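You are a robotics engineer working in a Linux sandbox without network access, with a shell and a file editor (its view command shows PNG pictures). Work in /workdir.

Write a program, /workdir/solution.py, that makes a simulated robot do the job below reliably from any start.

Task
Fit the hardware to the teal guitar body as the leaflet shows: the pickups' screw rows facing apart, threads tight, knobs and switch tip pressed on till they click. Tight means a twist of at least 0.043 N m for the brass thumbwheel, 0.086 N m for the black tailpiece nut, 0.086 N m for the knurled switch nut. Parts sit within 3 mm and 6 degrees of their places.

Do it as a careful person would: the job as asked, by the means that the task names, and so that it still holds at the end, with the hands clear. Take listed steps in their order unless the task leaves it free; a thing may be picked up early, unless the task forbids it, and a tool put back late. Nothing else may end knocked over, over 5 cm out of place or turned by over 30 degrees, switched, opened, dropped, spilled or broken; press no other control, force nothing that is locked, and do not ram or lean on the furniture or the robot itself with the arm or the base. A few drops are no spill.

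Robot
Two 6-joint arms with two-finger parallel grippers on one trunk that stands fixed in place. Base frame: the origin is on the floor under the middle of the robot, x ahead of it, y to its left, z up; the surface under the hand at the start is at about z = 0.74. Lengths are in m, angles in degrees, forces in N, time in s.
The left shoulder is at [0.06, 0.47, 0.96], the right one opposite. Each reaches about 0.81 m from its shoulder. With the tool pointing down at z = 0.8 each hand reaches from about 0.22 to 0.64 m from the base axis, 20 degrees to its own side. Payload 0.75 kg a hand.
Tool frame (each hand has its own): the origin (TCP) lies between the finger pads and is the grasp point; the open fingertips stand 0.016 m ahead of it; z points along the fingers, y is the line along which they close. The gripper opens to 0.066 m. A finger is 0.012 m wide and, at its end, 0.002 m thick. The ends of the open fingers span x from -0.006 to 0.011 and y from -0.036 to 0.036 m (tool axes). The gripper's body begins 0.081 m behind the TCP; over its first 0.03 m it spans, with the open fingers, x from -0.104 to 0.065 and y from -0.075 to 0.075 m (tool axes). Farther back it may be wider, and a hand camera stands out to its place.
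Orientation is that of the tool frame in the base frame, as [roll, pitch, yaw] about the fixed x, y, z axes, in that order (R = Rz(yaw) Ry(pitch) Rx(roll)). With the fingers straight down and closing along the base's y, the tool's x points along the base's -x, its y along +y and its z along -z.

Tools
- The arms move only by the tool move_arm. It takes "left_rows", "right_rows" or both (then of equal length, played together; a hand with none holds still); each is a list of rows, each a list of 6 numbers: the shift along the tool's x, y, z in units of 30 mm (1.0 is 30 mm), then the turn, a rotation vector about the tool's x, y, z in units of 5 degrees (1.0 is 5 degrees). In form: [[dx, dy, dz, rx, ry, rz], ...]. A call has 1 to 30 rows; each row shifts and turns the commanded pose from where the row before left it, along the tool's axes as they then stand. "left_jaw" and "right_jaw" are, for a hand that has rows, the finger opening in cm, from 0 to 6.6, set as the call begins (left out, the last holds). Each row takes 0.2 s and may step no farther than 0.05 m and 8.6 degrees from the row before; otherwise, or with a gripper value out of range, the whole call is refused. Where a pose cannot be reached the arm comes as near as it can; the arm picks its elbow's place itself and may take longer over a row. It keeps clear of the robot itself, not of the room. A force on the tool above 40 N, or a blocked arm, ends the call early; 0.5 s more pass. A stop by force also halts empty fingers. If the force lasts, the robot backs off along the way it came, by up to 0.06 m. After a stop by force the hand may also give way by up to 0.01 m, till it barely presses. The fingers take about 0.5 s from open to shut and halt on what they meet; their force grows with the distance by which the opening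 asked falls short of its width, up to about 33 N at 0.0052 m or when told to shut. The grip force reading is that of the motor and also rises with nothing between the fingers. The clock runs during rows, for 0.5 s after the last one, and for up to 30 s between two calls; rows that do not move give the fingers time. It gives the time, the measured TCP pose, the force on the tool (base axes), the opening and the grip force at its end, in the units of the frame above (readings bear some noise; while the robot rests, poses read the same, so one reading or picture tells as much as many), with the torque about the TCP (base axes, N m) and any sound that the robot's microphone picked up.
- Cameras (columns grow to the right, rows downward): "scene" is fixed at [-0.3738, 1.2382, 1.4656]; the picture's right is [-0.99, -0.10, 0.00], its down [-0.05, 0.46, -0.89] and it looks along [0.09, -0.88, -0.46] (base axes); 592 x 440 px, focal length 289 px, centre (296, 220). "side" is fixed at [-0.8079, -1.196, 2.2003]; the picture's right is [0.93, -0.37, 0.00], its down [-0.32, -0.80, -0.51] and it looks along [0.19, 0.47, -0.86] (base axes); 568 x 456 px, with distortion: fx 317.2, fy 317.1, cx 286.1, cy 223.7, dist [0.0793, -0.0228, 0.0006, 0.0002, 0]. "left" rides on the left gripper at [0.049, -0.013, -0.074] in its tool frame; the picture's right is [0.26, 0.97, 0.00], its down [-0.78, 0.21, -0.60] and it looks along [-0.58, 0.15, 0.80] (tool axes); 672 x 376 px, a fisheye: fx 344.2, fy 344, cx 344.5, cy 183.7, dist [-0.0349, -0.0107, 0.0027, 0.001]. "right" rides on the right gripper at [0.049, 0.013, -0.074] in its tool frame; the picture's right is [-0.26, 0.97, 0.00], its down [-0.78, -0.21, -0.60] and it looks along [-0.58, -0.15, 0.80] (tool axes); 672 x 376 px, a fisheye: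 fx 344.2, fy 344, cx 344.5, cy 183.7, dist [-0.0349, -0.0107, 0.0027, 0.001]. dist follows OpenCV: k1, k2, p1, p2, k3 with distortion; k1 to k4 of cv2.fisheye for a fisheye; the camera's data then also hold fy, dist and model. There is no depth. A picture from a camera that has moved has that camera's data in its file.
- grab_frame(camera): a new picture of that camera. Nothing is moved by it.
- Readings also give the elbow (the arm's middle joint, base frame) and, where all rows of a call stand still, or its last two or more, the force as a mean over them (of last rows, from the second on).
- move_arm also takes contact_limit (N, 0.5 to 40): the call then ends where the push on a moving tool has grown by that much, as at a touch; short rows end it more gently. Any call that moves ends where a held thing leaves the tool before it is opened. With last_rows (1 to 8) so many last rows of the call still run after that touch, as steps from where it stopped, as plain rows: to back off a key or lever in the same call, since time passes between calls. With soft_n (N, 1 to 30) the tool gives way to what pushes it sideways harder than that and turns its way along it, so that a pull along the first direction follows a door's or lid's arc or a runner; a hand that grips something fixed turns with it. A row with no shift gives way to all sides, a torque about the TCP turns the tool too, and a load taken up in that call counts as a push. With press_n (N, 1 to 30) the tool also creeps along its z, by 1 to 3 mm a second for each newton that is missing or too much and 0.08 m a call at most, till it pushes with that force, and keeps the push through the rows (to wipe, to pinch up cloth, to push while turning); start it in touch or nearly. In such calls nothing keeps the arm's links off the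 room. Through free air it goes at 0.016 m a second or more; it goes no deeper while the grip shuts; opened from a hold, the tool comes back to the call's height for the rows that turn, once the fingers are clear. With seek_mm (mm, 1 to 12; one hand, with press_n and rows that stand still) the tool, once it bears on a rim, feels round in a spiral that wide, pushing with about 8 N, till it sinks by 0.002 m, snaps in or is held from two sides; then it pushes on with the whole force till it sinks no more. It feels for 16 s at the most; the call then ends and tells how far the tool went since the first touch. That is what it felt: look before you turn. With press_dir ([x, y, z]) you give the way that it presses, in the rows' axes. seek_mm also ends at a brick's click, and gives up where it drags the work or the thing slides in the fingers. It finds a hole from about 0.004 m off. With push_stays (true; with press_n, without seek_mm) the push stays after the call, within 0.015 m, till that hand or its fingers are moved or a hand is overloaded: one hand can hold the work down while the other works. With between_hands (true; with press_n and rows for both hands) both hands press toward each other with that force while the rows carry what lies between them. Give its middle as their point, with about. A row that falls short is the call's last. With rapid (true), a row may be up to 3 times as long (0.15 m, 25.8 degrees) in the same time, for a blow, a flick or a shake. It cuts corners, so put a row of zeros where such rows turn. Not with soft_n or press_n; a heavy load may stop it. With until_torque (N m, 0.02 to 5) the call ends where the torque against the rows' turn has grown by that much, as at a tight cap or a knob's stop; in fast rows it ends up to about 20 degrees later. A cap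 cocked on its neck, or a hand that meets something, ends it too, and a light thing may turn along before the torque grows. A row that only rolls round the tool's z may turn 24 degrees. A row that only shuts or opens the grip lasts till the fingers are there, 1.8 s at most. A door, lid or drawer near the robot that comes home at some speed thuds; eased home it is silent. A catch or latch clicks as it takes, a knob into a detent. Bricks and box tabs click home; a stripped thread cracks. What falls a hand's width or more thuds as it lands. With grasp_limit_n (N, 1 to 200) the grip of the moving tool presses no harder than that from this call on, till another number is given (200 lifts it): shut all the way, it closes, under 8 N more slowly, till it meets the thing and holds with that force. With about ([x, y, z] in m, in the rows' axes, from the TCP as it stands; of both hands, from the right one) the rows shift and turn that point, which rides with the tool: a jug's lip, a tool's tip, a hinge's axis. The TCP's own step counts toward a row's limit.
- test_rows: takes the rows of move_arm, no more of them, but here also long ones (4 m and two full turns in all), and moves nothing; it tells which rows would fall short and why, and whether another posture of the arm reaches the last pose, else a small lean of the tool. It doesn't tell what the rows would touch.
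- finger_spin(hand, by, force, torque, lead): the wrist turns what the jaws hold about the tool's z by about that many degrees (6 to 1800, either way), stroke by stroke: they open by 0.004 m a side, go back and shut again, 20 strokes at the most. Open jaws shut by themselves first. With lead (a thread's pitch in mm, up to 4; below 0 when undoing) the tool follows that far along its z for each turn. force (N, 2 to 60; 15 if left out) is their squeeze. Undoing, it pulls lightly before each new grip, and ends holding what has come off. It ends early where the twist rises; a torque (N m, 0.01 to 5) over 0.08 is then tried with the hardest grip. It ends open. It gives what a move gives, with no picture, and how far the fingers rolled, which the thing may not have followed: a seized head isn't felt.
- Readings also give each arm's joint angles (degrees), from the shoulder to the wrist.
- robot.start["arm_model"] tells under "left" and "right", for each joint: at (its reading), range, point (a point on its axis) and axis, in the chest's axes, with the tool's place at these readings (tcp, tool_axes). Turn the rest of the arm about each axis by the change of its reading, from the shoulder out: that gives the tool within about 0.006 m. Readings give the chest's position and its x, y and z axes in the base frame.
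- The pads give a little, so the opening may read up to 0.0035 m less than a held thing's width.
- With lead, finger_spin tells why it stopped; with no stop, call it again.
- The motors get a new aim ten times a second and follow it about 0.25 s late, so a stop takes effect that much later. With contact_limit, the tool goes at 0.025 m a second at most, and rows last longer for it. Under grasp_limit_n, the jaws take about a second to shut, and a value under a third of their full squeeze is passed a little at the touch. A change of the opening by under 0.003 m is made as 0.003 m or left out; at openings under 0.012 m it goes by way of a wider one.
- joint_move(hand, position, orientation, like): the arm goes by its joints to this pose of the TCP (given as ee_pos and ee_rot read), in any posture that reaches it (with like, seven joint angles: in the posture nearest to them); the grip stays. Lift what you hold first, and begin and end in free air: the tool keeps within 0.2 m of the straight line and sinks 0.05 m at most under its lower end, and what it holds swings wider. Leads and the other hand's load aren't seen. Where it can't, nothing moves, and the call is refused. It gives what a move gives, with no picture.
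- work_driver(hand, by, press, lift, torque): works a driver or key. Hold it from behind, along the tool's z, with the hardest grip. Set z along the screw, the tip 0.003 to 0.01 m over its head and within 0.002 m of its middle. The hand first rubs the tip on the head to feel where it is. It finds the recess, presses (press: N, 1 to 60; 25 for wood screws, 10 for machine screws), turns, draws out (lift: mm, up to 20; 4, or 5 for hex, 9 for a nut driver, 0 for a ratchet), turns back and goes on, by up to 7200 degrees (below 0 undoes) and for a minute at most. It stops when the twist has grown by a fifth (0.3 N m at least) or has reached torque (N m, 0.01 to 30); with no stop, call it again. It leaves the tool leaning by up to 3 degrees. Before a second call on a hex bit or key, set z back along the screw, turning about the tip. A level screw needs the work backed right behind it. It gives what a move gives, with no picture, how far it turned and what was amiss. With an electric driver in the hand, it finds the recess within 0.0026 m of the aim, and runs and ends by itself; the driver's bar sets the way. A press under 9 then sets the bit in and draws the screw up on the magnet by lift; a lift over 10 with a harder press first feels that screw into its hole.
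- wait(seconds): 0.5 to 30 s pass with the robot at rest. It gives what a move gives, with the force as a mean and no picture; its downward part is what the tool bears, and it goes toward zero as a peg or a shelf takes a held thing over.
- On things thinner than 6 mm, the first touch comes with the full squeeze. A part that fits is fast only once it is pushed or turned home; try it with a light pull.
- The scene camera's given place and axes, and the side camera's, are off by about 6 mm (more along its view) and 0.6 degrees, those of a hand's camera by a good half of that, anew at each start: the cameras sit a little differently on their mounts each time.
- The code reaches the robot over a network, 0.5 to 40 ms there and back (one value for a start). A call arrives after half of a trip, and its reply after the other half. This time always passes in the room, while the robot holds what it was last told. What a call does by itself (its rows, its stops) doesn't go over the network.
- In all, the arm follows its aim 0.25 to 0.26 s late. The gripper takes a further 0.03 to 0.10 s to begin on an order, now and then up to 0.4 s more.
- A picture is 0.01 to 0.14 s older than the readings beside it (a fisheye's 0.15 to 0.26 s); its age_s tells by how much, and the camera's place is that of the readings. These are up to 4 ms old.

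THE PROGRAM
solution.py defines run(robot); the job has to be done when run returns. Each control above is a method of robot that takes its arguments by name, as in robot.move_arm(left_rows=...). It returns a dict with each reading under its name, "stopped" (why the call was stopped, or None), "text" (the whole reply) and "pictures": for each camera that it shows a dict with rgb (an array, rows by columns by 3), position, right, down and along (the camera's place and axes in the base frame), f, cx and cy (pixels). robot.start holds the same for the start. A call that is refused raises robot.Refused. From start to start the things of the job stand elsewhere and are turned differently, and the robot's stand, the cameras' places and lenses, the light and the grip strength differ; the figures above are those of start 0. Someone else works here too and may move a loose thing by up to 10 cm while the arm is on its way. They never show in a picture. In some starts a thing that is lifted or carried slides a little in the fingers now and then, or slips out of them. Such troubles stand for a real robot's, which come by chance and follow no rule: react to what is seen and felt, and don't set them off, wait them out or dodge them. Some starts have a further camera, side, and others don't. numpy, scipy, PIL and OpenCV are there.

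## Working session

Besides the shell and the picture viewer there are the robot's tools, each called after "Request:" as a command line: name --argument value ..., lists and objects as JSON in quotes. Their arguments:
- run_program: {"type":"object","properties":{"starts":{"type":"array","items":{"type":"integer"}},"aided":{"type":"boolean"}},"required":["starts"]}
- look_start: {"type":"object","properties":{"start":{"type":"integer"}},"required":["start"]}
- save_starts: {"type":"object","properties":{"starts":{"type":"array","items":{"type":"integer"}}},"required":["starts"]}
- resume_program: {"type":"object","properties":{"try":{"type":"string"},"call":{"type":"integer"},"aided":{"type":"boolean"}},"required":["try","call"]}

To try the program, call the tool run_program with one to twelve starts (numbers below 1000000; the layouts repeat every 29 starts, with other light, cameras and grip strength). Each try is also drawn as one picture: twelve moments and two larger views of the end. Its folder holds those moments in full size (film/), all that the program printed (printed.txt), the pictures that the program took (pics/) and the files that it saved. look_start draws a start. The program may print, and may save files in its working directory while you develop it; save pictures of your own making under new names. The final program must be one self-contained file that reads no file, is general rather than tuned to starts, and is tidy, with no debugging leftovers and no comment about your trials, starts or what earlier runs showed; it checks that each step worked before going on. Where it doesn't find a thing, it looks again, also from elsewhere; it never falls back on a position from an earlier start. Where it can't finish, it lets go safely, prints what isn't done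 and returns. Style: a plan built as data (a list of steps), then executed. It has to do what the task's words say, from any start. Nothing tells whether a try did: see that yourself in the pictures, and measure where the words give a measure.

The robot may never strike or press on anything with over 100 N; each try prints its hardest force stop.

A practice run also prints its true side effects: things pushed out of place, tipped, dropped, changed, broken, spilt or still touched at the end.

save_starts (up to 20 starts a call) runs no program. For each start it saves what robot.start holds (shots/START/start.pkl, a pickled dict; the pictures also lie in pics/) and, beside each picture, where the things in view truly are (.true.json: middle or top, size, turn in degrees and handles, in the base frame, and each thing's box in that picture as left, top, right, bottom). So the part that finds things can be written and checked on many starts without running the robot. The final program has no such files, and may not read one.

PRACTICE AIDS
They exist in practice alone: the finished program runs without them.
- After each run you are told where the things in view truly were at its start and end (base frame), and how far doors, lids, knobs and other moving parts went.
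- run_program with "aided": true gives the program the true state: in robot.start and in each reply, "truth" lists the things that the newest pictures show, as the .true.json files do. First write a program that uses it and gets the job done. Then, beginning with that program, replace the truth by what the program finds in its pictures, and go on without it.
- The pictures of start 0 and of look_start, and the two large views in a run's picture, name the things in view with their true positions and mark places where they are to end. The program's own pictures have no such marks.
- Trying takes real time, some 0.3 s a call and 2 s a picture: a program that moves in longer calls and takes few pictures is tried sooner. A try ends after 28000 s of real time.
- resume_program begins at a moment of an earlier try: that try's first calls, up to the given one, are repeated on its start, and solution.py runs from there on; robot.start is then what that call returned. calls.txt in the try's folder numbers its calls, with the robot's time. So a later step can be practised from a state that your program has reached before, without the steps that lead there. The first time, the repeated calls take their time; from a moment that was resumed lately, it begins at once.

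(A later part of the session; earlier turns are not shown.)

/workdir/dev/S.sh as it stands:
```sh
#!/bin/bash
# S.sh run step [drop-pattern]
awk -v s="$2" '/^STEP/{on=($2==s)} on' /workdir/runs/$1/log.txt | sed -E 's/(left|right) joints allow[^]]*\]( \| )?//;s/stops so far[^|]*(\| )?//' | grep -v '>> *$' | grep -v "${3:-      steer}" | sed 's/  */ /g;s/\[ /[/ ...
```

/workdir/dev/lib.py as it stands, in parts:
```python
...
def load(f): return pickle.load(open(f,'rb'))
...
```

View /workdir/pics/a.png

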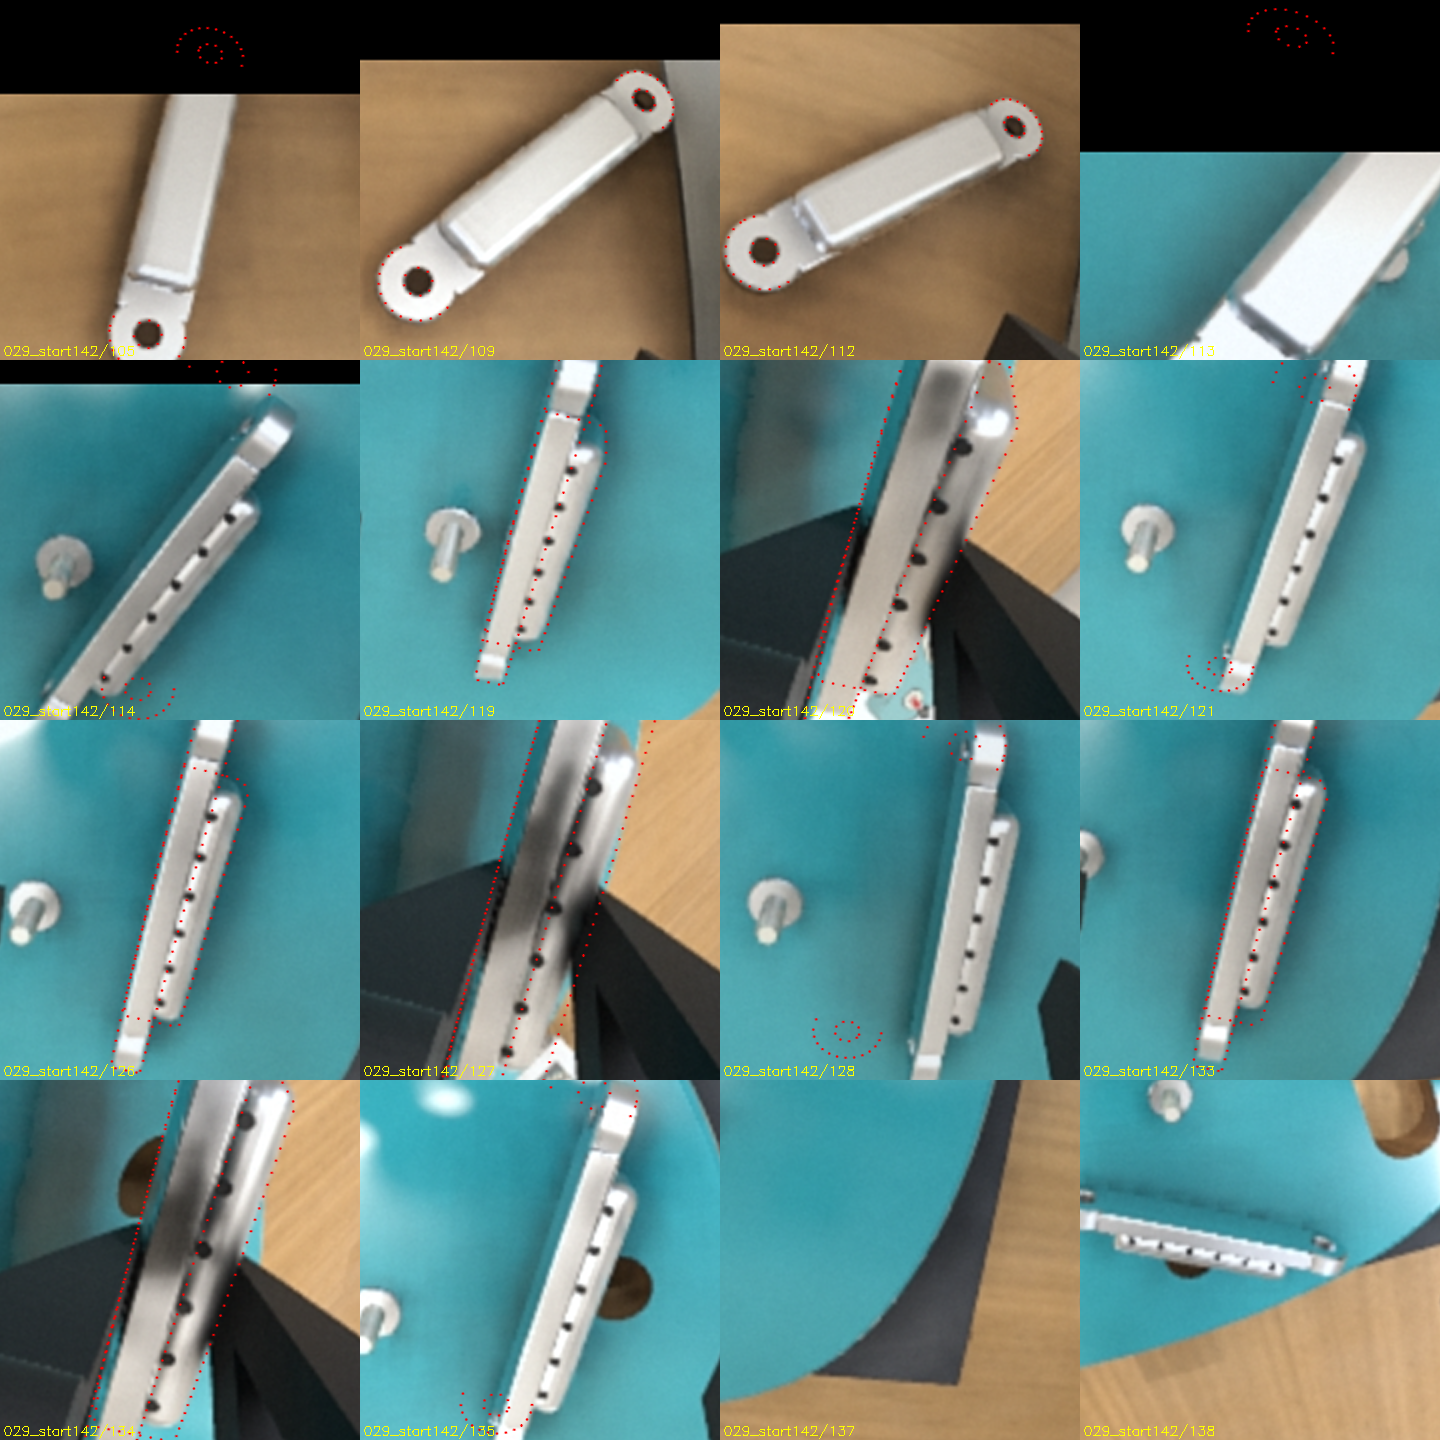

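```bash
cd /workdir; grep -l "DROP ([016-7]," runs/*/log.txt | while read f; do echo $f; awk '/^DROP/{on=($2 ~ /^\([0167],/)} /^STEP/{on=0} on' $f | grep -E "DROP|found|BROUGHT|after|TROUBLE|FAILED|identify|put " | cut -c1-150; done; grep -E "identify (tailpiece|bridge|pickup) 1" runs/*/log.txt | cut -c1-120
```

```text
runs/025_start60/log.txt
DROP (6, 45, 'x')
DROP (7, 50, 'x')
DROP (0, 50, 'x')
runs/025_start62/log.txt
DROP (6, 30, 'x')
DROP (7, 40, 'x')
runs/025_start64/log.txt
DROP (6, 45, 'x')
DROP (7, 50, 'x')
FAILED (7, 50, 'x') Traceback (most recent call last):
DROP (0, 50, 'x')
runs/027_start87/log.txt
DROP (6, 48, 'x')
  identify bridge 0 0.95 [546.1  360.78 740.  ] 90.49095081311933 [79, 80, 81, 82]
  found bridge [546.1  360.78 740.  ] [([0.549, 0.358, 0.747], 0)]
  BROUGHT [([0.55, 0.359, 0.747], 0)]
    put [-0.57  1.73  0.11  0.22  0.03  0.12] t477 #241 gap 11.9 ff 33 F [-10.   2.   5.] 
  after [([0.551, 0.359, 0.747], 0)]
runs/027_start90/log.txt
DROP (7, 50, 'x')
  identify tailpiece 0 0.89 [540.   375.73 740.  ] 60.82974837058292 [71, 72, 73, 74]
  found tailpiece [540.   375.73 740.  ] [([0.541, 0.377, 0.747], 0)]
  BROUGHT [([0.541, 0.377, 0.747], 0)]
    put [ 1.35  1.41  0.06 -0.11 -0.25  0.32] t507 #266 gap 17.3 ff 33 F [10. -4.  3.] 
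  after [([0.541, 0.376, 0.747], 0)]
DROP (0, 50, 'x')
  identify pickup 0 0.82 [320.87 430.65 740.  ] 89.12118417693034 [80, 81, 82, 83]
  found pickup [320.87 430.65 740.  ] [([0.386, 0.292, 0.752], 0), ([0.32, 0.431, 0.752], 0)]
  BROUGHT [([0.386, 0.292, 0.752], 0), ([0.32, 0.431, 0.752], 0)]
    put [ 0.84 -1.23  1.81 -0.84 -0.36  0.61] t596 #314 gap 37.1 ff 33 F [-5.  6. 26.] 
  after [([0.386, 0.292, 0.752], 0), ([0.322, 0.432, 0.752], 0)]
runs/029_start142/log.txt:  identify tailpiece 1 0.63 [502.12 253.94 787.  ] 68.3747503667999 [116, 117, 118]
runs/029_start142/log.txt:  identify tailpiece 1 0.49 [512.01 268.3  787.  ] 57.640150641426594 [123, 124, 125]
runs/029_start142/log.txt:  identify tailpiece 1 0.63 [518.15 271.99 787.  ] 67.33586340304913 [130, 131, 132]
```

```bash
cd /workdir; grep -E "^#(54[3-9]|550|56[7-9]|57[0-5]|59[2-9]|600) " runs/029_start142/trace.txt | sed 's/  */ /g' | cut -c1-330; python3 - <<'E'
import pickle,glob
for n in (112,113,114,119,120,121,127,128,134,135):
    d=pickle.load(open(glob.glob('/workdir/runs/029_start142/%03d[lr].pkl'%n)[0],'rb'))
    print(n,[(t['centre'],t['foot_top_z'],t['yaw'],t['tilt']) for t in d['truth'] if t['name'].endswith('tailpiece')])
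E
```

```text
#543 l 5 0 {} from [25.7 30.41 95.97 -2.34 42.07 8.35] to [25.7 30.41 95.97 -2.34 42.07 8.35] q [25.79 31.21 96.71 -2.7 41.86 8.59] felt [25.82 30.31 96.1 -2.75 41.84 8.56] new [25.71 30.39 96.03 -2.6 41.97 8.41] xyz [504.96 254.14 807.9 ] F [-5. 4. -0.]
#544 l 24 None {} from [25.71 30.39 96.03 -2.6 41.97 8.41] to [ 43.23 38.2 94.45 -59.3 63.78 46.41] q [ 43.19 38.58 94.82 -58.42 64.26 45.95] felt [ 43.34 38.25 94.01 -58.71 64.13 45.92] new [ 43.31 38.26 94.14 -58.78 64.12 46.13] xyz [499.22 251.85 821.28] F [-8. 8. 4.]
#546 l 2 None {} from [ 43.31 38.26 94.14 -58.78 64.12 46.13] to [ 42.77 38.49 96.76 -61.28 61.41 48.41] q [ 43.09 38.54 95.98 -60.81 62.09 47.55] felt [ 42.56 40.64 97.03 -61.82 63.03 47.66] new [ 42.86 38.63 96.61 -61.38 62.33 47.74] xyz [502.28 250.21 817.99] F [ 2. -7. 14.]
#547 l 3 None {} from [ 42.86 38.63 96.61 -61.38 62.33 47.74] to [ 43.15 39.45 96.19 -61.42 62.31 48.25] q [ 43.09 38.52 95.99 -60.89 62.06 47.52] felt [ 42.74 41.66 96.3 -61.74 63.31 47.77] new [ 43.1 38.77 96.24 -61.41 62.66 47.72] xyz [502.47 250.1 818.2 ] F [-8. 6. 18.]
#548 l 3 None {} from [ 43.1 38.77 96.24 -61.41 62.66 47.72] to [ 43.29 39.49 96.27 -61.65 62.43 48.54] q [ 43.13 38.5 96.04 -61.21 61.98 47.46] felt [ 42.6 43.23 96.59 -62.13 63.69 48. ] new [ 43.21 38.98 96.41 -61.75 62.77 47.7 ] xyz [502.69 249.47 818.8 ] F [-10. 7. 25.]
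#549 l 3 21.0 {} from [ 43.21 38.98 96.41 -61.75 62.77 47.7 ] to [ 43.21 38.98 96.41 -61.75 62.77 47.7 ] q [ 43.14 38.51 96.02 -61.39 61.89 47.27] felt [ 42.51 43.52 96.61 -62.35 64.05 47.82] new [ 43.13 39.04 96.41 -61.93 62.85 47.51] xyz [503.14 249.05 818.9 ] F [-12. 10. 26.]
#550 l 4 None {} from [ 43.13 39.04 96.41 -61.93 62.85 47.51] to [ 44.85 34.57 96.71 -60.17 63.61 46.68] q [ 44.59 37.93 96.86 -59.89 61.61 48.91] felt [ 44.68 34.92 96.9 -60.05 61.94 48.95] new [ 44.77 35.37 96.89 -60.13 61.92 48.73] xyz [492.12 240.14 817.13] F [10. -8. -9.]
#567 l 5 0 {} from [23.48 37.5 82.77 0.9 62.1 -7.04] to [23.48 37.5 82.77 0.9 62.1 -7.04] q [23.38 37.81 82.72 0.79 62.26 -7.04] felt [23.46 38.2 82.97 0.72 62.11 -7.11] new [23.48 37.61 82.87 0.84 62.1 -7.05] xyz [511.59 266.6 808.69] F [ 1. -0. 7.]
#568 l 22 None {} from [23.48 37.61 82.87 0.84 62.1 -7.05] to [ 42.42 45.17 80.13 -47.16 78.8 35. ] q [ 42.11 45.51 80.12 -47.1 78.68 34.64] felt [ 42.17 44.99 79.82 -47.43 78.57 34.64] new [ 42.28 45.15 79.97 -47.24 78.72 34.82] xyz [502. 253.39 819.99] F [-3. 2. 3.]
#570 l 5 None {} from [ 42.28 45.15 79.97 -47.24 78.72 34.82] to [ 39.29 57.83 55.81 -38.17 98.6 25.82] q [ 39.61 57.84 56.27 -38.49 98.34 25.87] felt [ 39.37 58.66 55.99 -38.61 98.68 25.77] new [ 39.41 57.64 55.82 -38.56 98.65 25.75] xyz [511. 250.69 814.96] F [-15. 11. 7.]
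#571 l 3 None {} from [ 39.41 57.64 55.82 -38.56 98.65 25.75] to [ 39.43 57.95 57.49 -38.38 97.12 27. ] q [ 39.37 57.93 57.09 -38.42 97.68 27.33] felt [ 39.19 59.86 57.87 -38.56 97.6 27.2 ] new [ 39.4 57.9 57.56 -38.49 97.57 27.14] xyz [510.57 253.96 809.85] F [ 2. -3. 11.]
#572 l 2 None {} from [ 39.4 57.9 57.56 -38.49 97.57 27.14] to [ 39.77 58.04 57.19 -38.32 97.96 27.26] q [ 39.33 57.97 57.16 -38.51 97.62 27.63] felt [ 39.59 59.65 57.24 -38.68 98.01 27.46] new [ 39.53 57.91 57.21 -38.59 97.96 27.43] xyz [510.55 254.27 809.44] F [-11. 11. 10.]
#573 l 2 None {} from [ 39.53 57.91 57.21 -38.59 97.96 27.43] to [ 39.74 58.84 55.08 -38.59 99.02 26.83] q [ 39.39 58.99 55.27 -38.51 99.1 26.93] felt [ 39.64 61.26 55.21 -38.69 99.52 26.81] new [ 39.59 59.01 55.15 -38.62 99.2 26.78] xyz [511.22 252.98 810. ] F [-18. 17. 12.]
#574 l 3 21.0 {} from [ 39.59 59.01 55.15 -38.62 99.2 26.78] to [ 39.59 59.01 55.15 -38.62 99.2 26.78] q [ 39.21 58.92 55.07 -38.73 99.42 25.59] felt [ 39.66 61.71 55.36 -38.96 99.47 25.73] new [ 39.43 59.01 55.26 -38.83 99.36 25.79] xyz [512.37 254.54 812.23] F [-10. 11. 13.]
#575 l 5 None {} from [ 39.43 59.01 55.26 -38.83 99.36 25.79] to [ 40.94 59.48 49.19 -38.47 103.83 23.79] q [ 39.73 60.83 49.79 -37.7 102.93 25.01] felt [ 40.65 60.54 49.24 -38.02 103.22 25. ] new [ 40.01 60.04 49.17 -38.06 103.24 24.82] xyz [512.19 243.6 817.5 ] F [-11. 16. 3.]
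#592 l 5 0 {} from [23.05 39.57 78.32 0.02 64.59 2.47] to [23.05 39.57 78.32 0.02 64.59 2.47] q [22.89 39.89 79.03 -0.09 64.33 2.3 ] felt [22.96 40.02 78.65 -0.12 64.19 2.3 ] new [23.04 39.63 78.49 -0.02 64.43 2.45] xyz [523.3 268.98 807.96] F [-6. 2. 4.]
#593 l 21 None {} from [23.04 39.63 78.49 -0.02 64.43 2.45] to [ 48.83 36.57 98.25 -46.05 76.05 45.55] q [ 48.59 36.58 98.34 -45.71 76.17 45.43] felt [ 48.7 36.24 98.29 -45.99 76.08 45.43] new [ 48.77 36.34 98.27 -46.04 76.07 45.57] xyz [421.68 260.08 820.79] F [0. 0. 3.]
#595 l 2 None {} from [ 48.77 36.34 98.27 -46.04 76.07 45.57] to [ 48.94 36.73 99.32 -46.73 73.9 46.34] q [ 48.87 36.97 99.33 -46.4 74.01 46.24] felt [ 48.92 36.89 99.51 -46.65 73.89 46.23] new [ 48.99 36.76 99.47 -46.72 73.9 46.37] xyz [420.77 258.03 812.01] F [ 2. -2. 4.]
#596 l 2 None {} from [ 48.99 36.76 99.47 -46.72 73.9 46.37] to [ 48.66 37.58 98.05 -46.78 74.15 45.75] q [ 48.8 37.3 98.89 -46.42 74.19 45.81] felt [ 48.53 38.32 98.27 -46.7 74.64 45.8 ] new [ 48.64 37.26 98.23 -46.76 74.32 45.69] xyz [422.07 257.24 811.22] F [-11. 10. 8.]
#597 l 2 None {} from [ 48.64 37.26 98.23 -46.76 74.32 45.69] to [ 48.77 37.48 98.84 -46.86 73.81 46.39] q [ 48.79 37.39 98.78 -46.51 74.28 45.93] felt [ 48.52 39.38 98.8 -46.81 74.67 45.94] new [ 48.74 37.5 98.82 -46.84 74.35 46.11] xyz [422.57 257.23 811.21] F [-8. 6. 13.]
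#598 l 2 None {} from [ 48.74 37.5 98.82 -46.84 74.35 46.11] to [ 49.03 37.55 98.84 -46.69 74.44 46.3 ] q [ 48.8 37.4 98.8 -46.61 74.28 46.23] felt [ 48.52 40.22 99.07 -46.9 75.03 46.27] new [ 48.93 37.63 98.95 -46.75 74.65 46.35] xyz [422.57 257.33 811.2 ] F [-8. 7. 16.]
#599 l 3 21.0 {} from [ 48.93 37.63 98.95 -46.75 74.65 46.35] to [ 48.93 37.63 98.95 -46.75 74.65 46.35] q [ 48.71 37.26 98.83 -46.84 74.68 46.22] felt [ 48.51 40.44 99.19 -47.15 74.93 46.23] new [ 48.85 37.55 99.07 -46.94 74.75 46.34] xyz [423.23 258.77 813.39] F [-6. 5. 19.]
#600 l 5 None {} from [ 48.85 37.55 99.07 -46.94 74.75 46.34] to [ 50.87 33.64 96.8 -45.22 77.73 45.06] q [ 50.92 36.18 97.42 -45.2 76.2 46.02] felt [ 51.01 33.55 96.78 -45.35 76.58 46.03] new [ 50.89 33.76 96.76 -45.26 76.55 45.84] xyz [415.3 240.32 824.78] F [ 1. 0. -8.]
112 [([0.79, 0.38, 0.747], [0.74, 0.754], 46.0, 0)]
113 [([0.481, 0.249, 0.811], [0.797, 0.825], 65.0, 8)]
114 [([0.486, 0.259, 0.796], [0.787, 0.806], -111.0, 90)]
119 [([0.486, 0.259, 0.796], [0.787, 0.806], -111.0, 90)]
120 [([0.486, 0.267, 0.814], [0.802, 0.825], 60.0, 42)]
121 [([0.496, 0.273, 0.796], [0.787, 0.806], -122.0, 90)]
127 [([0.492, 0.269, 0.81], [0.798, 0.822], 61.0, 42)]
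128 [([0.502, 0.277, 0.796], [0.787, 0.806], -112.0, 90)]
134 [([0.405, 0.276, 0.813], [0.801, 0.825], 61.0, 42)]
135 [([0.411, 0.281, 0.796], [0.787, 0.806], -121.0, 90)]
```

```bash
cd /workdir; dev/S.sh 029_start128 15 | head -70; echo; dev/S.sh 029_start128 4 | head -70
```

```text
STEP 15 knob 4 t1802
 leg right last cost 4.8 lean 18 t1802 #1005 gap 65.9 ff 0 F [17. 26. -1.] 
 inspect p122 knob [-2.3 -1.3 -0.6 0. 0.1 0.] 44/66
 at [-0.17 -0.45 0.16 0.01 -0.76 -0.22] t1813 #1009 gap 35.2 ff 0 F [-24. -8. 5.] 
 shut [0.42 -0.61 0.34 0.01 -0.64 -0.5] t1814 #1010 gap 16.6 ff 34 F [2. 0. 5.] 
 in hand p123 knob [-2.8 -1.4 -2. -0.1 -12.2 0.] 52/63
 at [-0.58 0.87 -0.03 0.27 -1.46 -0.18] t1822 #1018 gap 26.6 ff 0 F [7. 1. 2.] 
 shut [0.37 -1.8 -0.45 0.54 -1.36 -0.38] t1824 #1019 gap 16.6 ff 33 F [-11. -4. 0.] 
 in hand p124 knob [2.8 -0.4 -0.1 -0.1 -0.2 -0.] 51/62
 at [0.49 0.24 0.27 0.27 -0.86 -0.37] t1827 #1023 gap 26.6 ff 0 F [19. 6. 4.] 
 shut [0.18 2.58 0.15 0.04 -0.75 -0.26] t1828 #1024 gap 16.6 ff 33 F [8. 2. 2.] 
 body [-2.01 0.66 -0.44 0.02 0.01 0.08] 90 111
 host [-2. 0.56 -0.63 0.04 0. 0.06] 28 37
 in hand p125 knob [-1.5 -0.5 -0.3 -0.1 -0. -0.] 34/58
 over [-0.04 -0.22 11.99 0.02 0.4 0.17] t1839 #1030 gap 16.6 ff 32 F [6. 7. 0.] 
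 in [-0.32 0.22 6.58 -0.27 0.67 -0.21] t1840 #1031 gap 16.6 ff 33 F [11. 10. 9.] 
 down [-1.73 -1. 6.75 -0.69 1.04 -0.36] t1842 #1034 gap 16.6 ff 33 F [2. 1. 9.] 
 press 9 [-0.69 -2.36 -7.9] t1855 #1041 gap 0.0 ff 26 F [-9. -14. 17.] 

TROUBLE the knob did not click t1858 #1043 gap 0.0 ff 26 F [-2. -2. -5.] 
 body [0.84 0.64 0.78 0.21 -0.1 -0.63] 175 225
 host [-0.18 1.08 0.5 0.23 -0.12 -0.34] 51 56
 body [-0.55 -0.48 0.43 0.17 0.29 0.28] 196 216
 host [-1.25 -0.2 0.06 0.23 0.21 0.4] 80 80
 relocated p127 knob [-3.9 1.2 6.9 1.4 26.7 0.] 50/168
 body [1.59 -0.82 0.79 0.07 0.03 -0.38] 243 263
 spot knob 0.36LB 0.28LB 0.22 0.19B 0.17B 0.16L
 body [0. 0. 0. 0. 0. 0.] 0 0
 spot knob 0.36LB 0.28LB 0.22 0.19B 0.17B 0.16L
 body [-1.66 1.15 -0.29 0.08 0.09 0.18] 203 227
 spot knob 0.17 0.17LB 0.17B 0.16L 0.16LB 0.16
 body [-0. -0. 0. 0. 0. 0.] 0 0
 spot knob 0.17 0.17LB 0.17B 0.16L 0.16LB 0.16
 body [2.33 -0.75 0.34 0.14 -0.2 -0.25] 204 225
 spot knob 0.33B 0.27L 0.21 0.20B 0.20LB 0.19LB
 body [0. -0.84 0.18 -0.01 -0.02 -0.26] 3 3
 spot knob 0.33B 0.27L 0.21 0.20B 0.20LB 0.19LB
 body [-0.48 1.04 0.87 0.13 0.01 0.23] 178 204
 spot knob 0.30B 0.21 0.21L 0.17L 0.17 0.16
 body [0.97 0.18 0.34 0.04 0.01 -0.05] 52 81
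 spot knob 0.33B 0.16L 0.16L 0.16 0.15 0.12
 body [-1.61 -1.07 0.9 0.01 -0.07 -0.04] 244 260
 spot knob 0.21 0.16 0.16L 0.12L 0.11L 0.11L
 body [0.1 0.46 1.37 0.06 -0.27 -0.16] 214 240
 spot knob 0.22 0.16L 0.16 0.12L 0.12LB 0.11
 spot pickguard 0.79 0.33 0.27 0.25 0.23 0.21
 spot switch plate 0.86 0.01 0.00
 spot switch nut 0.71
 spot switch tip 0.75L 0.23 0.11 0.09L 0.08L 0.08L
 spot knob 0.16 0.10 0.09 0.04 0.03 0.02
 spot knob 0.12L 0.11 0.11LB 0.09LB 0.07L 0.07L
 spot pickguard 0.79 0.40 0.26 0.25 0.19 0.19
 spot switch plate 0.84 0.05 0.01
 spot switch nut 0.64 0.11 0.08 0.06
 spot switch tip 0.66L 0.18 0.09L 0.05
 spot knob 0.24 0.16 0.15 0.12 0.11 0.08
 spot knob 0.20L 0.16 0.11L 0.11LB 0.11 0.11L
 spot pickguard 0.80 0.28 0.22 0.20 0.19 0.19
 spot switch plate 0.90 0.00
 spot switch nut 0.77 0.08 0.07 0.05
 spot switch tip 0.66L 0.19 0.14 0.12L 0.11L 0.11L
 spot knob 0.14 0.13 0.13 0.07 0.06 0.06
 spot knob 0.18L 0.13 0.12LB 0.11L 0.11L 0.10
FAILED 15 a knob is nowhere to be seen
 truth []
== saved 15 call 1186

STEP 4 thumbwheel 1 t365
 leg right relay cost 13.9 lean 0 t365 #206 gap 65.9 ff 0 F [14. 14. -3.] 
 inspect p53 thumbwheel [2. 0.3 0.2 0. -0. 0.] 102/92
 at [0.21 0.13 0.26 0.32 0.33 0.05] t374 #212 gap 37.0 ff 0 F [0. 0. -4.] 
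 shut [0.38 0.42 0.14 0.11 0.31 -0.46] t375 #213 gap 18.5 ff 33 F [7. 3. -1.] 
 in hand p54 thumbwheel [-0.5 -0.2 -1.3 0. -0.3 0.] 59/74
 body [-1.06 0.35 0.8 0.01 -0.08 0.08] 171 184
 in hand p55 thumbwheel [-1.1 -0.1 -0.7 0.1 -0.1 0.] 65/74
 put [0.91 -0. 0.31 -0.41 0.22 0.45] t383 #219 gap 18.5 ff 32 F [4. 3. 2.] 
 leg left last cost 10.8 lean 23 t334 #221 gap 56.2 ff 0 F [10. -2. -2.] 
 body [-1.13 -0.56 0.25 0.11 0.07 0.06] 123 133
 inspect p56 thumbwheel [-0.9 -1.2 -0.1 0. -0.1 0.] 99/92
 at [-0.17 0.12 -0.16 0.23 0.22 -0.24] t397 #226 gap 37.0 ff 0 F [-11. 12. 4.] 
 shut [-1.73 0.27 0.24 0.23 0.02 -0.24] t399 #227 gap 20.0 ff 33 F [-11. 13. 2.] 
 in hand p57 thumbwheel [0.5 -0.1 0.1 0.2 -0.1 -0.] 60/84
 body [0.11 0.92 0.43 0. -0.07 0.26] 84 99
 in hand p58 thumbwheel [0.7 -0.1 -0.2 0.2 -0. -0.] 80/84
 over [0.17 0.05 21.19 0.3 0.1 -0.16] t405 #233 gap 20.0 ff 34 F [-12. 10. 2.] 
 in [0.15 0.6 16.22 -0. 0.1 -0.15] t406 #234 gap 20.0 ff 33 F [-22. 18. 4.] 
 down [-0.12 2.04 5.72 1.19 0.06 -0.31] t409 #237 gap 18.5 ff 33 F [19. -15. 3.] 
 strokes 27 -30 lean 16 rise 2.5 leeway 2.4
 stroke 55 [-0.89 -1.43 -0.24] -0.09 t418 #244 gap 18.9 ff 33 F [7. -8. 6.] 
 stroke 111 [-0.91 -2.52 0.98] -0.08 t422 #246 gap 18.5 ff 33 F [-10. 8. 2.] 
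 stroke 168 [-0.79 -1.63 -2.36] -0.07 t428 #248 gap 18.5 ff 33 F [10. -9. 4.] 
 stroke 224 [-1.02 -1.9 0.5] -0.12 t434 #251 gap 18.5 ff 33 F [-25. 21. 0.] 
 stroke 280 [-1.37 -0.43 1.72] -0.06 t440 #254 gap 18.5 ff 33 F [6. -5. 0.] 
 stroke 336 [-0.69 -2.86 0.39] -0.1 t446 #257 gap 18.5 ff 33 F [-16. 13. 2.] 
 stroke 392 [-1.2 -1.36 0.35] -0.08 t451 #260 gap 18.5 ff 33 F [-11. 8. 0.] 
 stroke 449 [-1.02 -1.41 -1.09] -0.11 t457 #263 gap 18.9 ff 33 F [-8. 6. 2.] 
 stroke 504 [-0.42 -3.03 1.08] -0.03 t461 #265 gap 18.5 ff 33 F [-16. 13. -0.] 
 stroke 560 [-0.64 -2.67 0.48] -0.06 t467 #268 gap 18.5 ff 33 F [-20. 14. -0.] 
 stroke 617 [-1.73 -0.35 0.12] -0.06 t473 #271 gap 18.5 ff 33 F [-10. 9. -2.] 
 stroke 673 [-0.77 -2.89 0.69] -0.08 t479 #274 gap 18.5 ff 33 F [-10. 6. 0.] 
 stroke 729 [-0.41 -3.4 0.92] -0.11 t484 #276 gap 18.5 ff 33 F [-7. 3. 4.] 
 stroke 785 [-1.52 -1.48 0.48] -0.07 t489 #279 gap 18.5 ff 33 F [17. -15. 0.] 
 stroke 841 [-1.85 -0.06 -1.17] -0.06 t496 #282 gap 18.5 ff 33 F [19. -16. 2.] 
 stroke 896 [-1.75 0.25 -0.99] -0.07 t500 #284 gap 18.5 ff 33 F [16. -13. 3.] 
 stroke 952 [-1.49 -0.15 -1.08] -0.11 t505 #286 gap 18.5 ff 33 F [9. -10. 2.] 
 stroke 1008 [-1.85 0.17 0.11] -0.11 t510 #288 gap 18.5 ff 33 F [13. -12. 3.] 
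 stroke 1063 [-1.65 0.25 -1.18] -0.05 t514 #290 gap 18.5 ff 33 F [0. -2. -0.] 
 stroke 1120 [-1.55 0.34 -2.08] -0.09 t519 #292 gap 18.5 ff 33 F [10. -10. 2.] 
 stroke 1175 [-1.54 0.24 -1.67] -0.11 t523 #294 gap 18.5 ff 33 F [-12. 10. -1.] 
 stroke 1230 [-1.55 0.15 -1.28] -0.11 t528 #296 gap 18.5 ff 33 F [-7. 4. 0.] 
 stroke 1286 [-1.29 -0.95 1.46] -0.05 t532 #298 gap 18.1 ff 33 F [17. -15. 5.] 
 stroke 1342 [-1.16 -1.68 1.91] -0.03 t537 #300 gap 18.1 ff 33 F [-8. 6. 0.] 
 stroke 1398 [-1.63 -0.88 1.99] -0.0 t541 #302 gap 17.8 ff 33 F [-6. 2. 2.] 
 stroke 1454 [-1.42 -0.42 -2.19] -0.1 t547 #306 gap 18.5 ff 32 F [-11. 9. -0.] 
 stroke 1510 [-1.9 0.17 -2.39] -0.1 t552 #308 gap 18.5 ff 33 F [8. -7. 2.] 
 stroke 1566 [-1.56 -0.64 -1.03] -0.1 t557 #310 gap 18.5 ff 33 F [-13. 11. -0.] 
 strokes 27 -30 lean 16 rise 0 leeway 2.4
 stroke 1622 [-1.37 -1.66 -0.38] -0.09 t571 #321 gap 18.9 ff 33 F [-6. 4. 2.] 
 stroke 1678 [-1.36 -1.63 -0.43] -0.09 t576 #323 gap 18.9 ff 33 F [-7. 4. 2.] 
 stroke 1733 [-1.37 -1.75 -0.89] -0.14 t583 #325 gap 18.9 ff 33 F [-9. 7. 1.] 
 stroke 1789 [-1.27 -2.14 -1.02] -0.09 t590 #327 gap 18.9 ff 33 F [-12. 8. 1.] 
 stroke 1844 [-1.63 -1.13 -1.64] -0.16 t596 #329 gap 18.9 ff 33 F [2. -2. 3.] 
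 stroke 1900 [-1.66 -1.42 -1.46] -0.15 t602 #331 gap 18.9 ff 33 F [-9. 6. 0.] 
 stroke 1956 [-1.33 -1.74 -1.74] -0.04 t608 #333 gap 18.9 ff 33 F [-11. 9. 1.] 
 stroke 2012 [-1.56 -1.44 -2.13] -0.12 t615 #335 gap 18.9 ff 33 F [-12. 9. -1.] 
 stroke 2068 [-1.46 -1.56 -2.42] -0.06 t620 #337 gap 18.9 ff 34 F [4. -4. 3.] 
 stroke 2124 [-1.36 -2.8 0.46] -0.11 t627 #340 gap 18.5 ff 33 F [-12. 8. -1.] 
 stroke 2180 [-1.17 -3.09 0.43] -0.11 t634 #342 gap 18.5 ff 33 F [-11. 7. 0.] 
 stroke 2236 [-1.07 -3.27 1.21] -0.09 t641 #344 gap 18.5 ff 33 F [-1. -2. 3.] 
 stroke 2291 [-1.18 -2.78 -0.49] -0.08 t646 #346 gap 18.9 ff 33 F [-11. 7. -0.] 
 stroke 2346 [-1.19 -2.89 -0.18] -0.19 t654 #348 gap 18.5 ff 33 F [14. -14. 5.] 
 stroke 2403 [-0.98 -3.38 -0.38] -0.05 t661 #350 gap 18.5 ff 33 F [-10. 7. -0.] 
 stroke 2459 [-1.44 -2.58 -0.19] -0.11 t668 #352 gap 18.5 ff 33 F [-1. -1. -0.] 
 stroke 2514 [-1.05 -2.99 -0.27] -0.09 t674 #354 gap 18.5 ff 33 F [-12. 7. 0.] 
 stroke 2569 [-1.07 -2.88 0.42] -0.17 t682 #356 gap 18.5 ff 33 F [-7. 3. 1.] 
 stroke 2625 [-1.09 -3.1 0.54] -0.1 t689 #358 gap 18.5 ff 33 F [-9. 5. 0.] 
 #360 >> stopped in row 10 (left hand): the torque grew by the amount asked
```

```bash
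cd /workdir; dev/S.sh 029_start134 8 | head -120; echo; dev/S.sh 029_start134 19 | head -30
```

```text
STEP 8 tailpiece nut 1 t803
 leg right relay cost 3.2 lean 6 t576 #457 gap 27.7 ff 0 F [11. 1. -2.] 
 inspect p74 tailpiece nut [-3. 1.2 -1. -0. -0. 0.] 42/52
 at [-0.37 0.66 0.43 0.03 0.31 0.] t813 #463 gap 33.7 ff 0 F [-7. -0. -2.] 
 shut [-1.75 0.77 -0.41 -0.04 0.3 0.11] t814 #464 gap 16.6 ff 25 F [-7. -0. 0.] 
 in hand p75 tailpiece nut [-1.4 0.1 1. 0. 0. 0.] 49/50
 body [-0.78 0.03 -0.16 -0.09 -0.1 -0.28] 110 146
 in hand p76 tailpiece nut [-1.4 0.1 1. -0. 0. 0.] 42/49
 put [0.08 0.95 0.97 -0.47 -0.05 -0.22] t825 #471 gap 16.6 ff 24 F [12. 18. 5.] 
 leg left last cost 0.0 lean 0 t807 #473 gap 66.1 ff 0 F [11. -3. -3.] 
 body [1.14 -0.54 -0.4 0.14 0.11 0.03] 169 225
 inspect p77 tailpiece nut [-0.2 0.2 -0.1 -0. -0. -0.] 40/48
 at [0.12 0.04 0.06 -0.24 -0.77 -0.25] t841 #481 gap 34.0 ff 0 F [4. -4. 4.] 
 shut [0.15 0.07 0.6 -0.35 -0.87 -0.26] t843 #482 gap 16.9 ff 24 F [4. -4. 8.] 
 in hand p78 tailpiece nut [-0.1 -0.1 0.2 -0. -0. 0.] 40/47
 body [0.24 1.92 -0.87 -0.03 -0.1 0.07] 50 64
 in hand p79 tailpiece nut [-0.2 -0.1 0.4 -0. -0. 0.] 33/48
 over [-0.08 -0.44 11.6 -0.9 -0.26 0.36] t854 #492 gap 16.9 ff 24 F [8. -7. 3.] 
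 in [0.99 -0.17 7.23 -0.9 -0.25 0.18] t857 #496 gap 16.9 ff 24 F [-10. 5. 3.] 
 down [0.96 -0.1 7.14 -0.89 -0.36 -0.03] t860 #499 gap 17.1 ff 24 F [5. -8. 10.] 
 turned [1.03 -0.01 7.73 -1.01 0.28 -20.83] t862 #501 gap 17.1 ff 24 F [-24. 19. -8.] 
 pulled [0.98 1.39 9.06 -0.82 0.54 -21.33] t864 #502 gap 17.1 ff 24 F [8. -7. -20.] 
 strokes 156 -156 lean 0 rise 4.5 leeway 1.5
 #511 >> stopped in row 8 (left hand): the torque grew by the amount asked
 #518 >> stopped in row 7 (left hand): the torque grew by the amount asked
 stroke 31 T [-1.26 -4.53 -0.73] 0.05 t886 #519 gap 16.0 ff 24 F [9. -8. 5.] 
 strokes 57 18 lean 0 rise 0 leeway 2.4

TROUBLE the fingers did not get around the tailpiece nut t897 #525 gap 25.4 ff 0 F [-17. 11. 19.] 
 body [-1.02 -0.37 -0.04 0. -0.03 -1.2] 30 55
 strokes 156 -156 lean 0 rise 4.5 leeway 1.5

TROUBLE the fingers did not get around the tailpiece nut t910 #534 gap 28.3 ff 3 F [2. -7. 17.] 
 body [-0.34 0.02 0.02 -0. -0.01 -0.22] 27 50
 strokes 156 -156 lean 0 rise 4.5 leeway 1.5
 #548 >> stopped in row 8 (left hand): the held thing left the tool
 stroke 31 [11.85 9.96 1.56] 0.05 t935 #549 gap 0.0 ff 18 F [0. -0. 1.] 
 strokes 51 18 lean 0 rise 0 leeway 2.4

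TROUBLE the fingers did not get around the tailpiece nut t948 #559 gap 29.5 ff 6 F [19. -28. -1.] 
 body [-0. -0. -0. 0. 0. -0.] 0 18
 strokes 156 -156 lean 0 rise 4.5 leeway 1.5
 #568 >> stopped in row 8 (left hand): the torque grew by the amount asked
 #574 >> stopped in row 6 (left hand): the torque grew by the amount asked
 stroke 37 T [-2.81 -2.66 0.43] -0.09 t969 #575 gap 16.0 ff 24 F [-1. 0. 0.] 
 strokes 51 18 lean 0 rise 0 leeway 2.4
 stroke 68 [-2.03 -5.86 0.41] -0.08 t984 #586 gap 16.0 ff 24 F [-2. -6. -0.] 
 stroke 99 [-2.67 -4. -1.56] -0.1 t988 #588 gap 16.0 ff 24 F [3. -10. -0.] 
 stroke 132 [1.09 -5.39 0.57] -0.03 t993 #592 gap 15.8 ff 24 F [-3. -1. -1.] 
 stroke 164 [-1.47 -3.11 0.21] -0.06 t998 #595 gap 15.8 ff 24 F [-4. 1. 0.] 
 stroke 196 [-1.33 -2.32 0.32] -0.12 t1001 #597 gap 16.4 ff 24 F [10. -11. 0.] 
 stroke 228 [-2.04 -1.58 -0.13] -0.06 t1005 #599 gap 16.4 ff 24 F [-6. 2. -0.] 
 stroke 259 [1.71 -2.05 1.93] -0.08 t1009 #601 gap 13.3 ff 25 F [15. -14. 1.] 
 #603 >> stopped in row 6 (left hand): the held thing left the tool
 stroke 259 [8.57 5.8 2.09] 0.02 t1014 #604 gap 0.0 ff 18 F [-6. 5. -0.] 

TROUBLE the fingers lost the tailpiece nut t1014 #604 gap 0.0 ff 18 F [-6. 5. -0.] 
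 body [0.5 -1.18 0.74 0.02 -0.14 2.42] 65 74
 body [0.24 -1.04 0.91 -0.02 0.19 0.9] 100 122
 relocated p84 tailpiece nut [2.6 -1.5 4.1 -4.7 -7. -0.2] 49/103
 body [-0.64 -0.9 0.16 -0. -0.04 0.12] 62 118
 spot tailpiece nut 0.15L 0.12L 0.09L 0.08 0.08LB 0.05
 body [-0.91 -1.31 0.58 0.2 -0.28 -0.21] 238 266
 spot tailpiece nut 0.11L 0.09LB 0.08B 0.08LB 0.07LB 0.07L
 body [2.65 1.45 0.32 -0.05 0.09 0.15] 123 161
 spot tailpiece nut 0.16L 0.15B 0.14LB 0.12LB 0.12 0.11L
 body [-1.91 -1.14 -1.08 0.11 -0.04 -0.15] 177 269
 spot tailpiece nut 0.16L 0.14B 0.13 0.12L 0.12L 0.12L
 body [0.05 2.98 1.4 -0.13 0.05 0.27] 97 194
 spot tailpiece nut 0.25LB 0.22L 0.17 0.14L 0.11L 0.11B
 body [-2.03 -2.26 0.92 -0.1 0.09 -0.5] 158 198
 spot tailpiece nut 0.17L 0.15 0.14LB 0.12L 0.11LB 0.11B
 body [1.59 0.16 -1.03 0.09 -0.02 0.43] 149 196
 spot tailpiece nut 0.20L 0.14 0.14LB 0.13L 0.13L 0.10
 body [0.04 2.56 0.28 -0.02 -0.05 -0.78] 96 146
 spot tailpiece nut 0.21L 0.14LB 0.13 0.13L 0.10B 0.09L
 body [-0.3 -2.23 -0.13 0.06 -0.21 0.5] 224 238
 spot tailpiece nut 0.22L 0.18LB 0.16L 0.15 0.11 0.10B
 body [1.64 0.45 -1.27 0.07 -0.07 -0.17] 194 257
 spot tailpiece nut 0.24L 0.18L 0.14 0.13L 0.11 0.11L
 spot control panel 0.76 0.14 0.10 0.09 0.05 0.04
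 spot pickguard 0.78 0.26 0.24 0.20 0.19 0.16
 spot switch plate 0.51 0.19 0.04
 spot output jack 0.62 0.10 0.09 0.08 0.07 0.07
 spot switch nut 0.79 0.18 0.16 0.15 0.11 0.09
 spot tailpiece nut 0.79 0.14 0.10 0.09 0.09 0.06
 spot switch tip 0.79L 0.22 0.19L 0.12L 0.11 0.10L
 spot knob 0.90 0.79 0.66 0.63 0.18 0.09
 leg right relay cost 3.7 lean 12 t1094 #667 gap 65.5 ff 0 F [9. 3. 1.] 
 inspect p112 tailpiece nut [-2.2 0.1 -1.5 -0. -0. 0.] 51/52
 at [-0.59 0.17 -0.34 0.05 0.66 0.16] t1132 #674 gap 33.7 ff 0 F [14. -2. -0.] 
 shut [-0.41 0.17 -0.24 0.22 0.66 0.06] t1134 #675 gap 16.9 ff 24 F [6. -2. -0.] 
 in hand p113 tailpiece nut [-2. 0.1 1. -0. 0.1 -0.] 44/52
 body [-1.71 -1.4 1.53 0.07 -0.02 0.19] 153 189
 in hand p114 tailpiece nut [-2. 0.1 1.1 -0. 0.1 0.] 43/52
 put [0.05 0.65 0.5 -0.1 0.06 -0.09] t1145 #683 gap 16.9 ff 24 F [-5. -4. 4.] 
 leg left last cost 0.0 lean 0 t1123 #685 gap 65.9 ff 0 F [11. -3. -2.] 
 body [0.29 0.54 -2.34 -0.06 -0.16 0.01] 136 210
 inspect p115 tailpiece nut [0.7 -1. -0.1 -0. -0. -0.] 44/47
 at [-0.63 -0.42 -0. 0.18 0.11 0.22] t1163 #694 gap 33.8 ff 0 F [-9. 15. -1.] 
 shut [-0.86 -0.82 -0.62 0.28 0.03 -0.07] t1164 #695 gap 16.7 ff 24 F [-8. 15. -0.] 
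 in hand p116 tailpiece nut [1. 0. 0.1 0. -0. -0.] 35/48
 body [0.44 1.57 0.89 -0.03 -0.09 -0.3] 60 61
 in hand p117 tailpiece nut [0.3 -0. 0.8 0. -0.1 0.] 24/48
 over [-0.56 6.69 17.82 1.61 0.09 0.24] t1171 #701 gap 16.7 ff 24 F [12. -7. 15.] 
 in [0.26 6.47 13.24 2.6 -0.01 0.54] t1173 #703 gap 16.0 ff 24 F [14. -11. 14.] 
 #705 >> the left tool went since the first touch: [-0.0014, -0.0005, 0.0]
 seek [1.47 4.81 13.45 1.76 0.36 1.21] t1191 #706 gap 15.8 ff 24 F [4. -3. 6.] 
 body [-0.07 0.03 0.28 -0.01 -0.09 -0.02] 66 86
 in hand p119 tailpiece nut [-1.6 0.3 -0.5 0. 0. -0.] 19/41
 over [-0.35 0.61 15.22 -0.29 -0.04 -0.19] t1198 #713 gap 15.8 ff 24 F [-16. 15. 6.] 
 in [-0.01 3.55 14.79 0.52 0.03 -0.25] t1201 #715 gap 15.8 ff 24 F [5. -5. 19.] 
 #717 >> the left tool went since the first touch: [-0.0011, 0.0004, -0.001]
 seek [0.54 2.27 14.05 0.26 -0.74 0.71] t1219 #718 gap 15.8 ff 24 F [-14. 7. 6.] 
 turned [2.88 4.56 15.01 0.88 -0.34 -22.07] t1221 #720 gap 15.8 ff 24 F [-13. 9. -1.] 
 pulled [0.87 13.16 36.74 3.47 0.62 -22.99] t1222 #721 gap 15.8 ff 24 F [12. -9. -3.] 
 body [-0.04 0.12 0.14 0. -0.06 0.02] 65 95
 in hand p121 tailpiece nut [-1.7 0.4 -0.7 0. 0. -0.] 22/42
 over [1.24 2.34 14.07 -0.13 -0.14 0.39] t1229 #727 gap 15.8 ff 24 F [-15. 14. 1.] 
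 in [0.97 2.78 13.72 0.77 -0.16 0.36] t1231 #729 gap 15.8 ff 24 F [-13. 10. 10.] 

STEP 19 switch tip t2778

TROUBLE no arm can bring the switch tip to its place t2778 #1616 gap 65.7 ff 0 F [25. 17. -0.] 
 body [-0. -0. 0. 0. 0. 0.] 0 0
 spot switch tip 0.86L 0.32 0.24L 0.13 0.08L 0.07L
 body [-0. -0. 0. 0. 0. 0.] 0 0
 body [-0. -0. 0. 0. 0. 0.] 0 0
 body [-0. -0. 0. 0. 0. 0.] 0 0
 body [-0. -0. 0. 0. 0. 0.] 0 0
 identify switch tip 1 0.89 [685.59 -319.11 740.] -130.16295816841713 [254, 255, 256, 257]

TROUBLE no arm can bring the switch tip to its place t2818 #1628 gap 65.7 ff 0 F [-8. -2. 1.] 
 body [-0. -0. 0. 0. 0. 0.] 0 0
 spot switch tip 0.89L 0.29 0.24L 0.10 0.09L 0.08L
 body [-0. -0. 0. 0. 0. 0.] 0 0
 body [-0. -0. 0. 0. 0. 0.] 0 0
 body [-0. -0. 0. 0. 0. 0.] 0 0
 body [-0. -0. 0. 0. 0. 0.] 0 0
 identify switch tip 1 0.89 [684.36 -319.24 740.] -130.0640451546508 [259, 260, 261, 262]

TROUBLE no arm can bring the switch tip to its place t2859 #1641 gap 65.7 ff 0 F [-0. -1. 3.] 
 body [-0. -0. 0. 0. 0. 0.] 0 0
 spot switch tip 0.82L 0.32 0.18L 0.13L 0.10L 0.07L
 body [-0. -0. 0. 0. 0. 0.] 0 0
 body [-0. -0. 0. 0. 0. 0.] 0 0
 body [-0. -0. 0. 0. 0. 0.] 0 0
 body [-0. -0. 0. 0. 0. 0.] 0 0
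 identify switch tip 1 0.93 [684.43 -319.09 740.] -129.62103979565072 [264, 265, 266, 267]

TROUBLE no arm can bring the switch tip to its place t2900 #1654 gap 65.7 ff 0 F [28. 6. -0.] 
```

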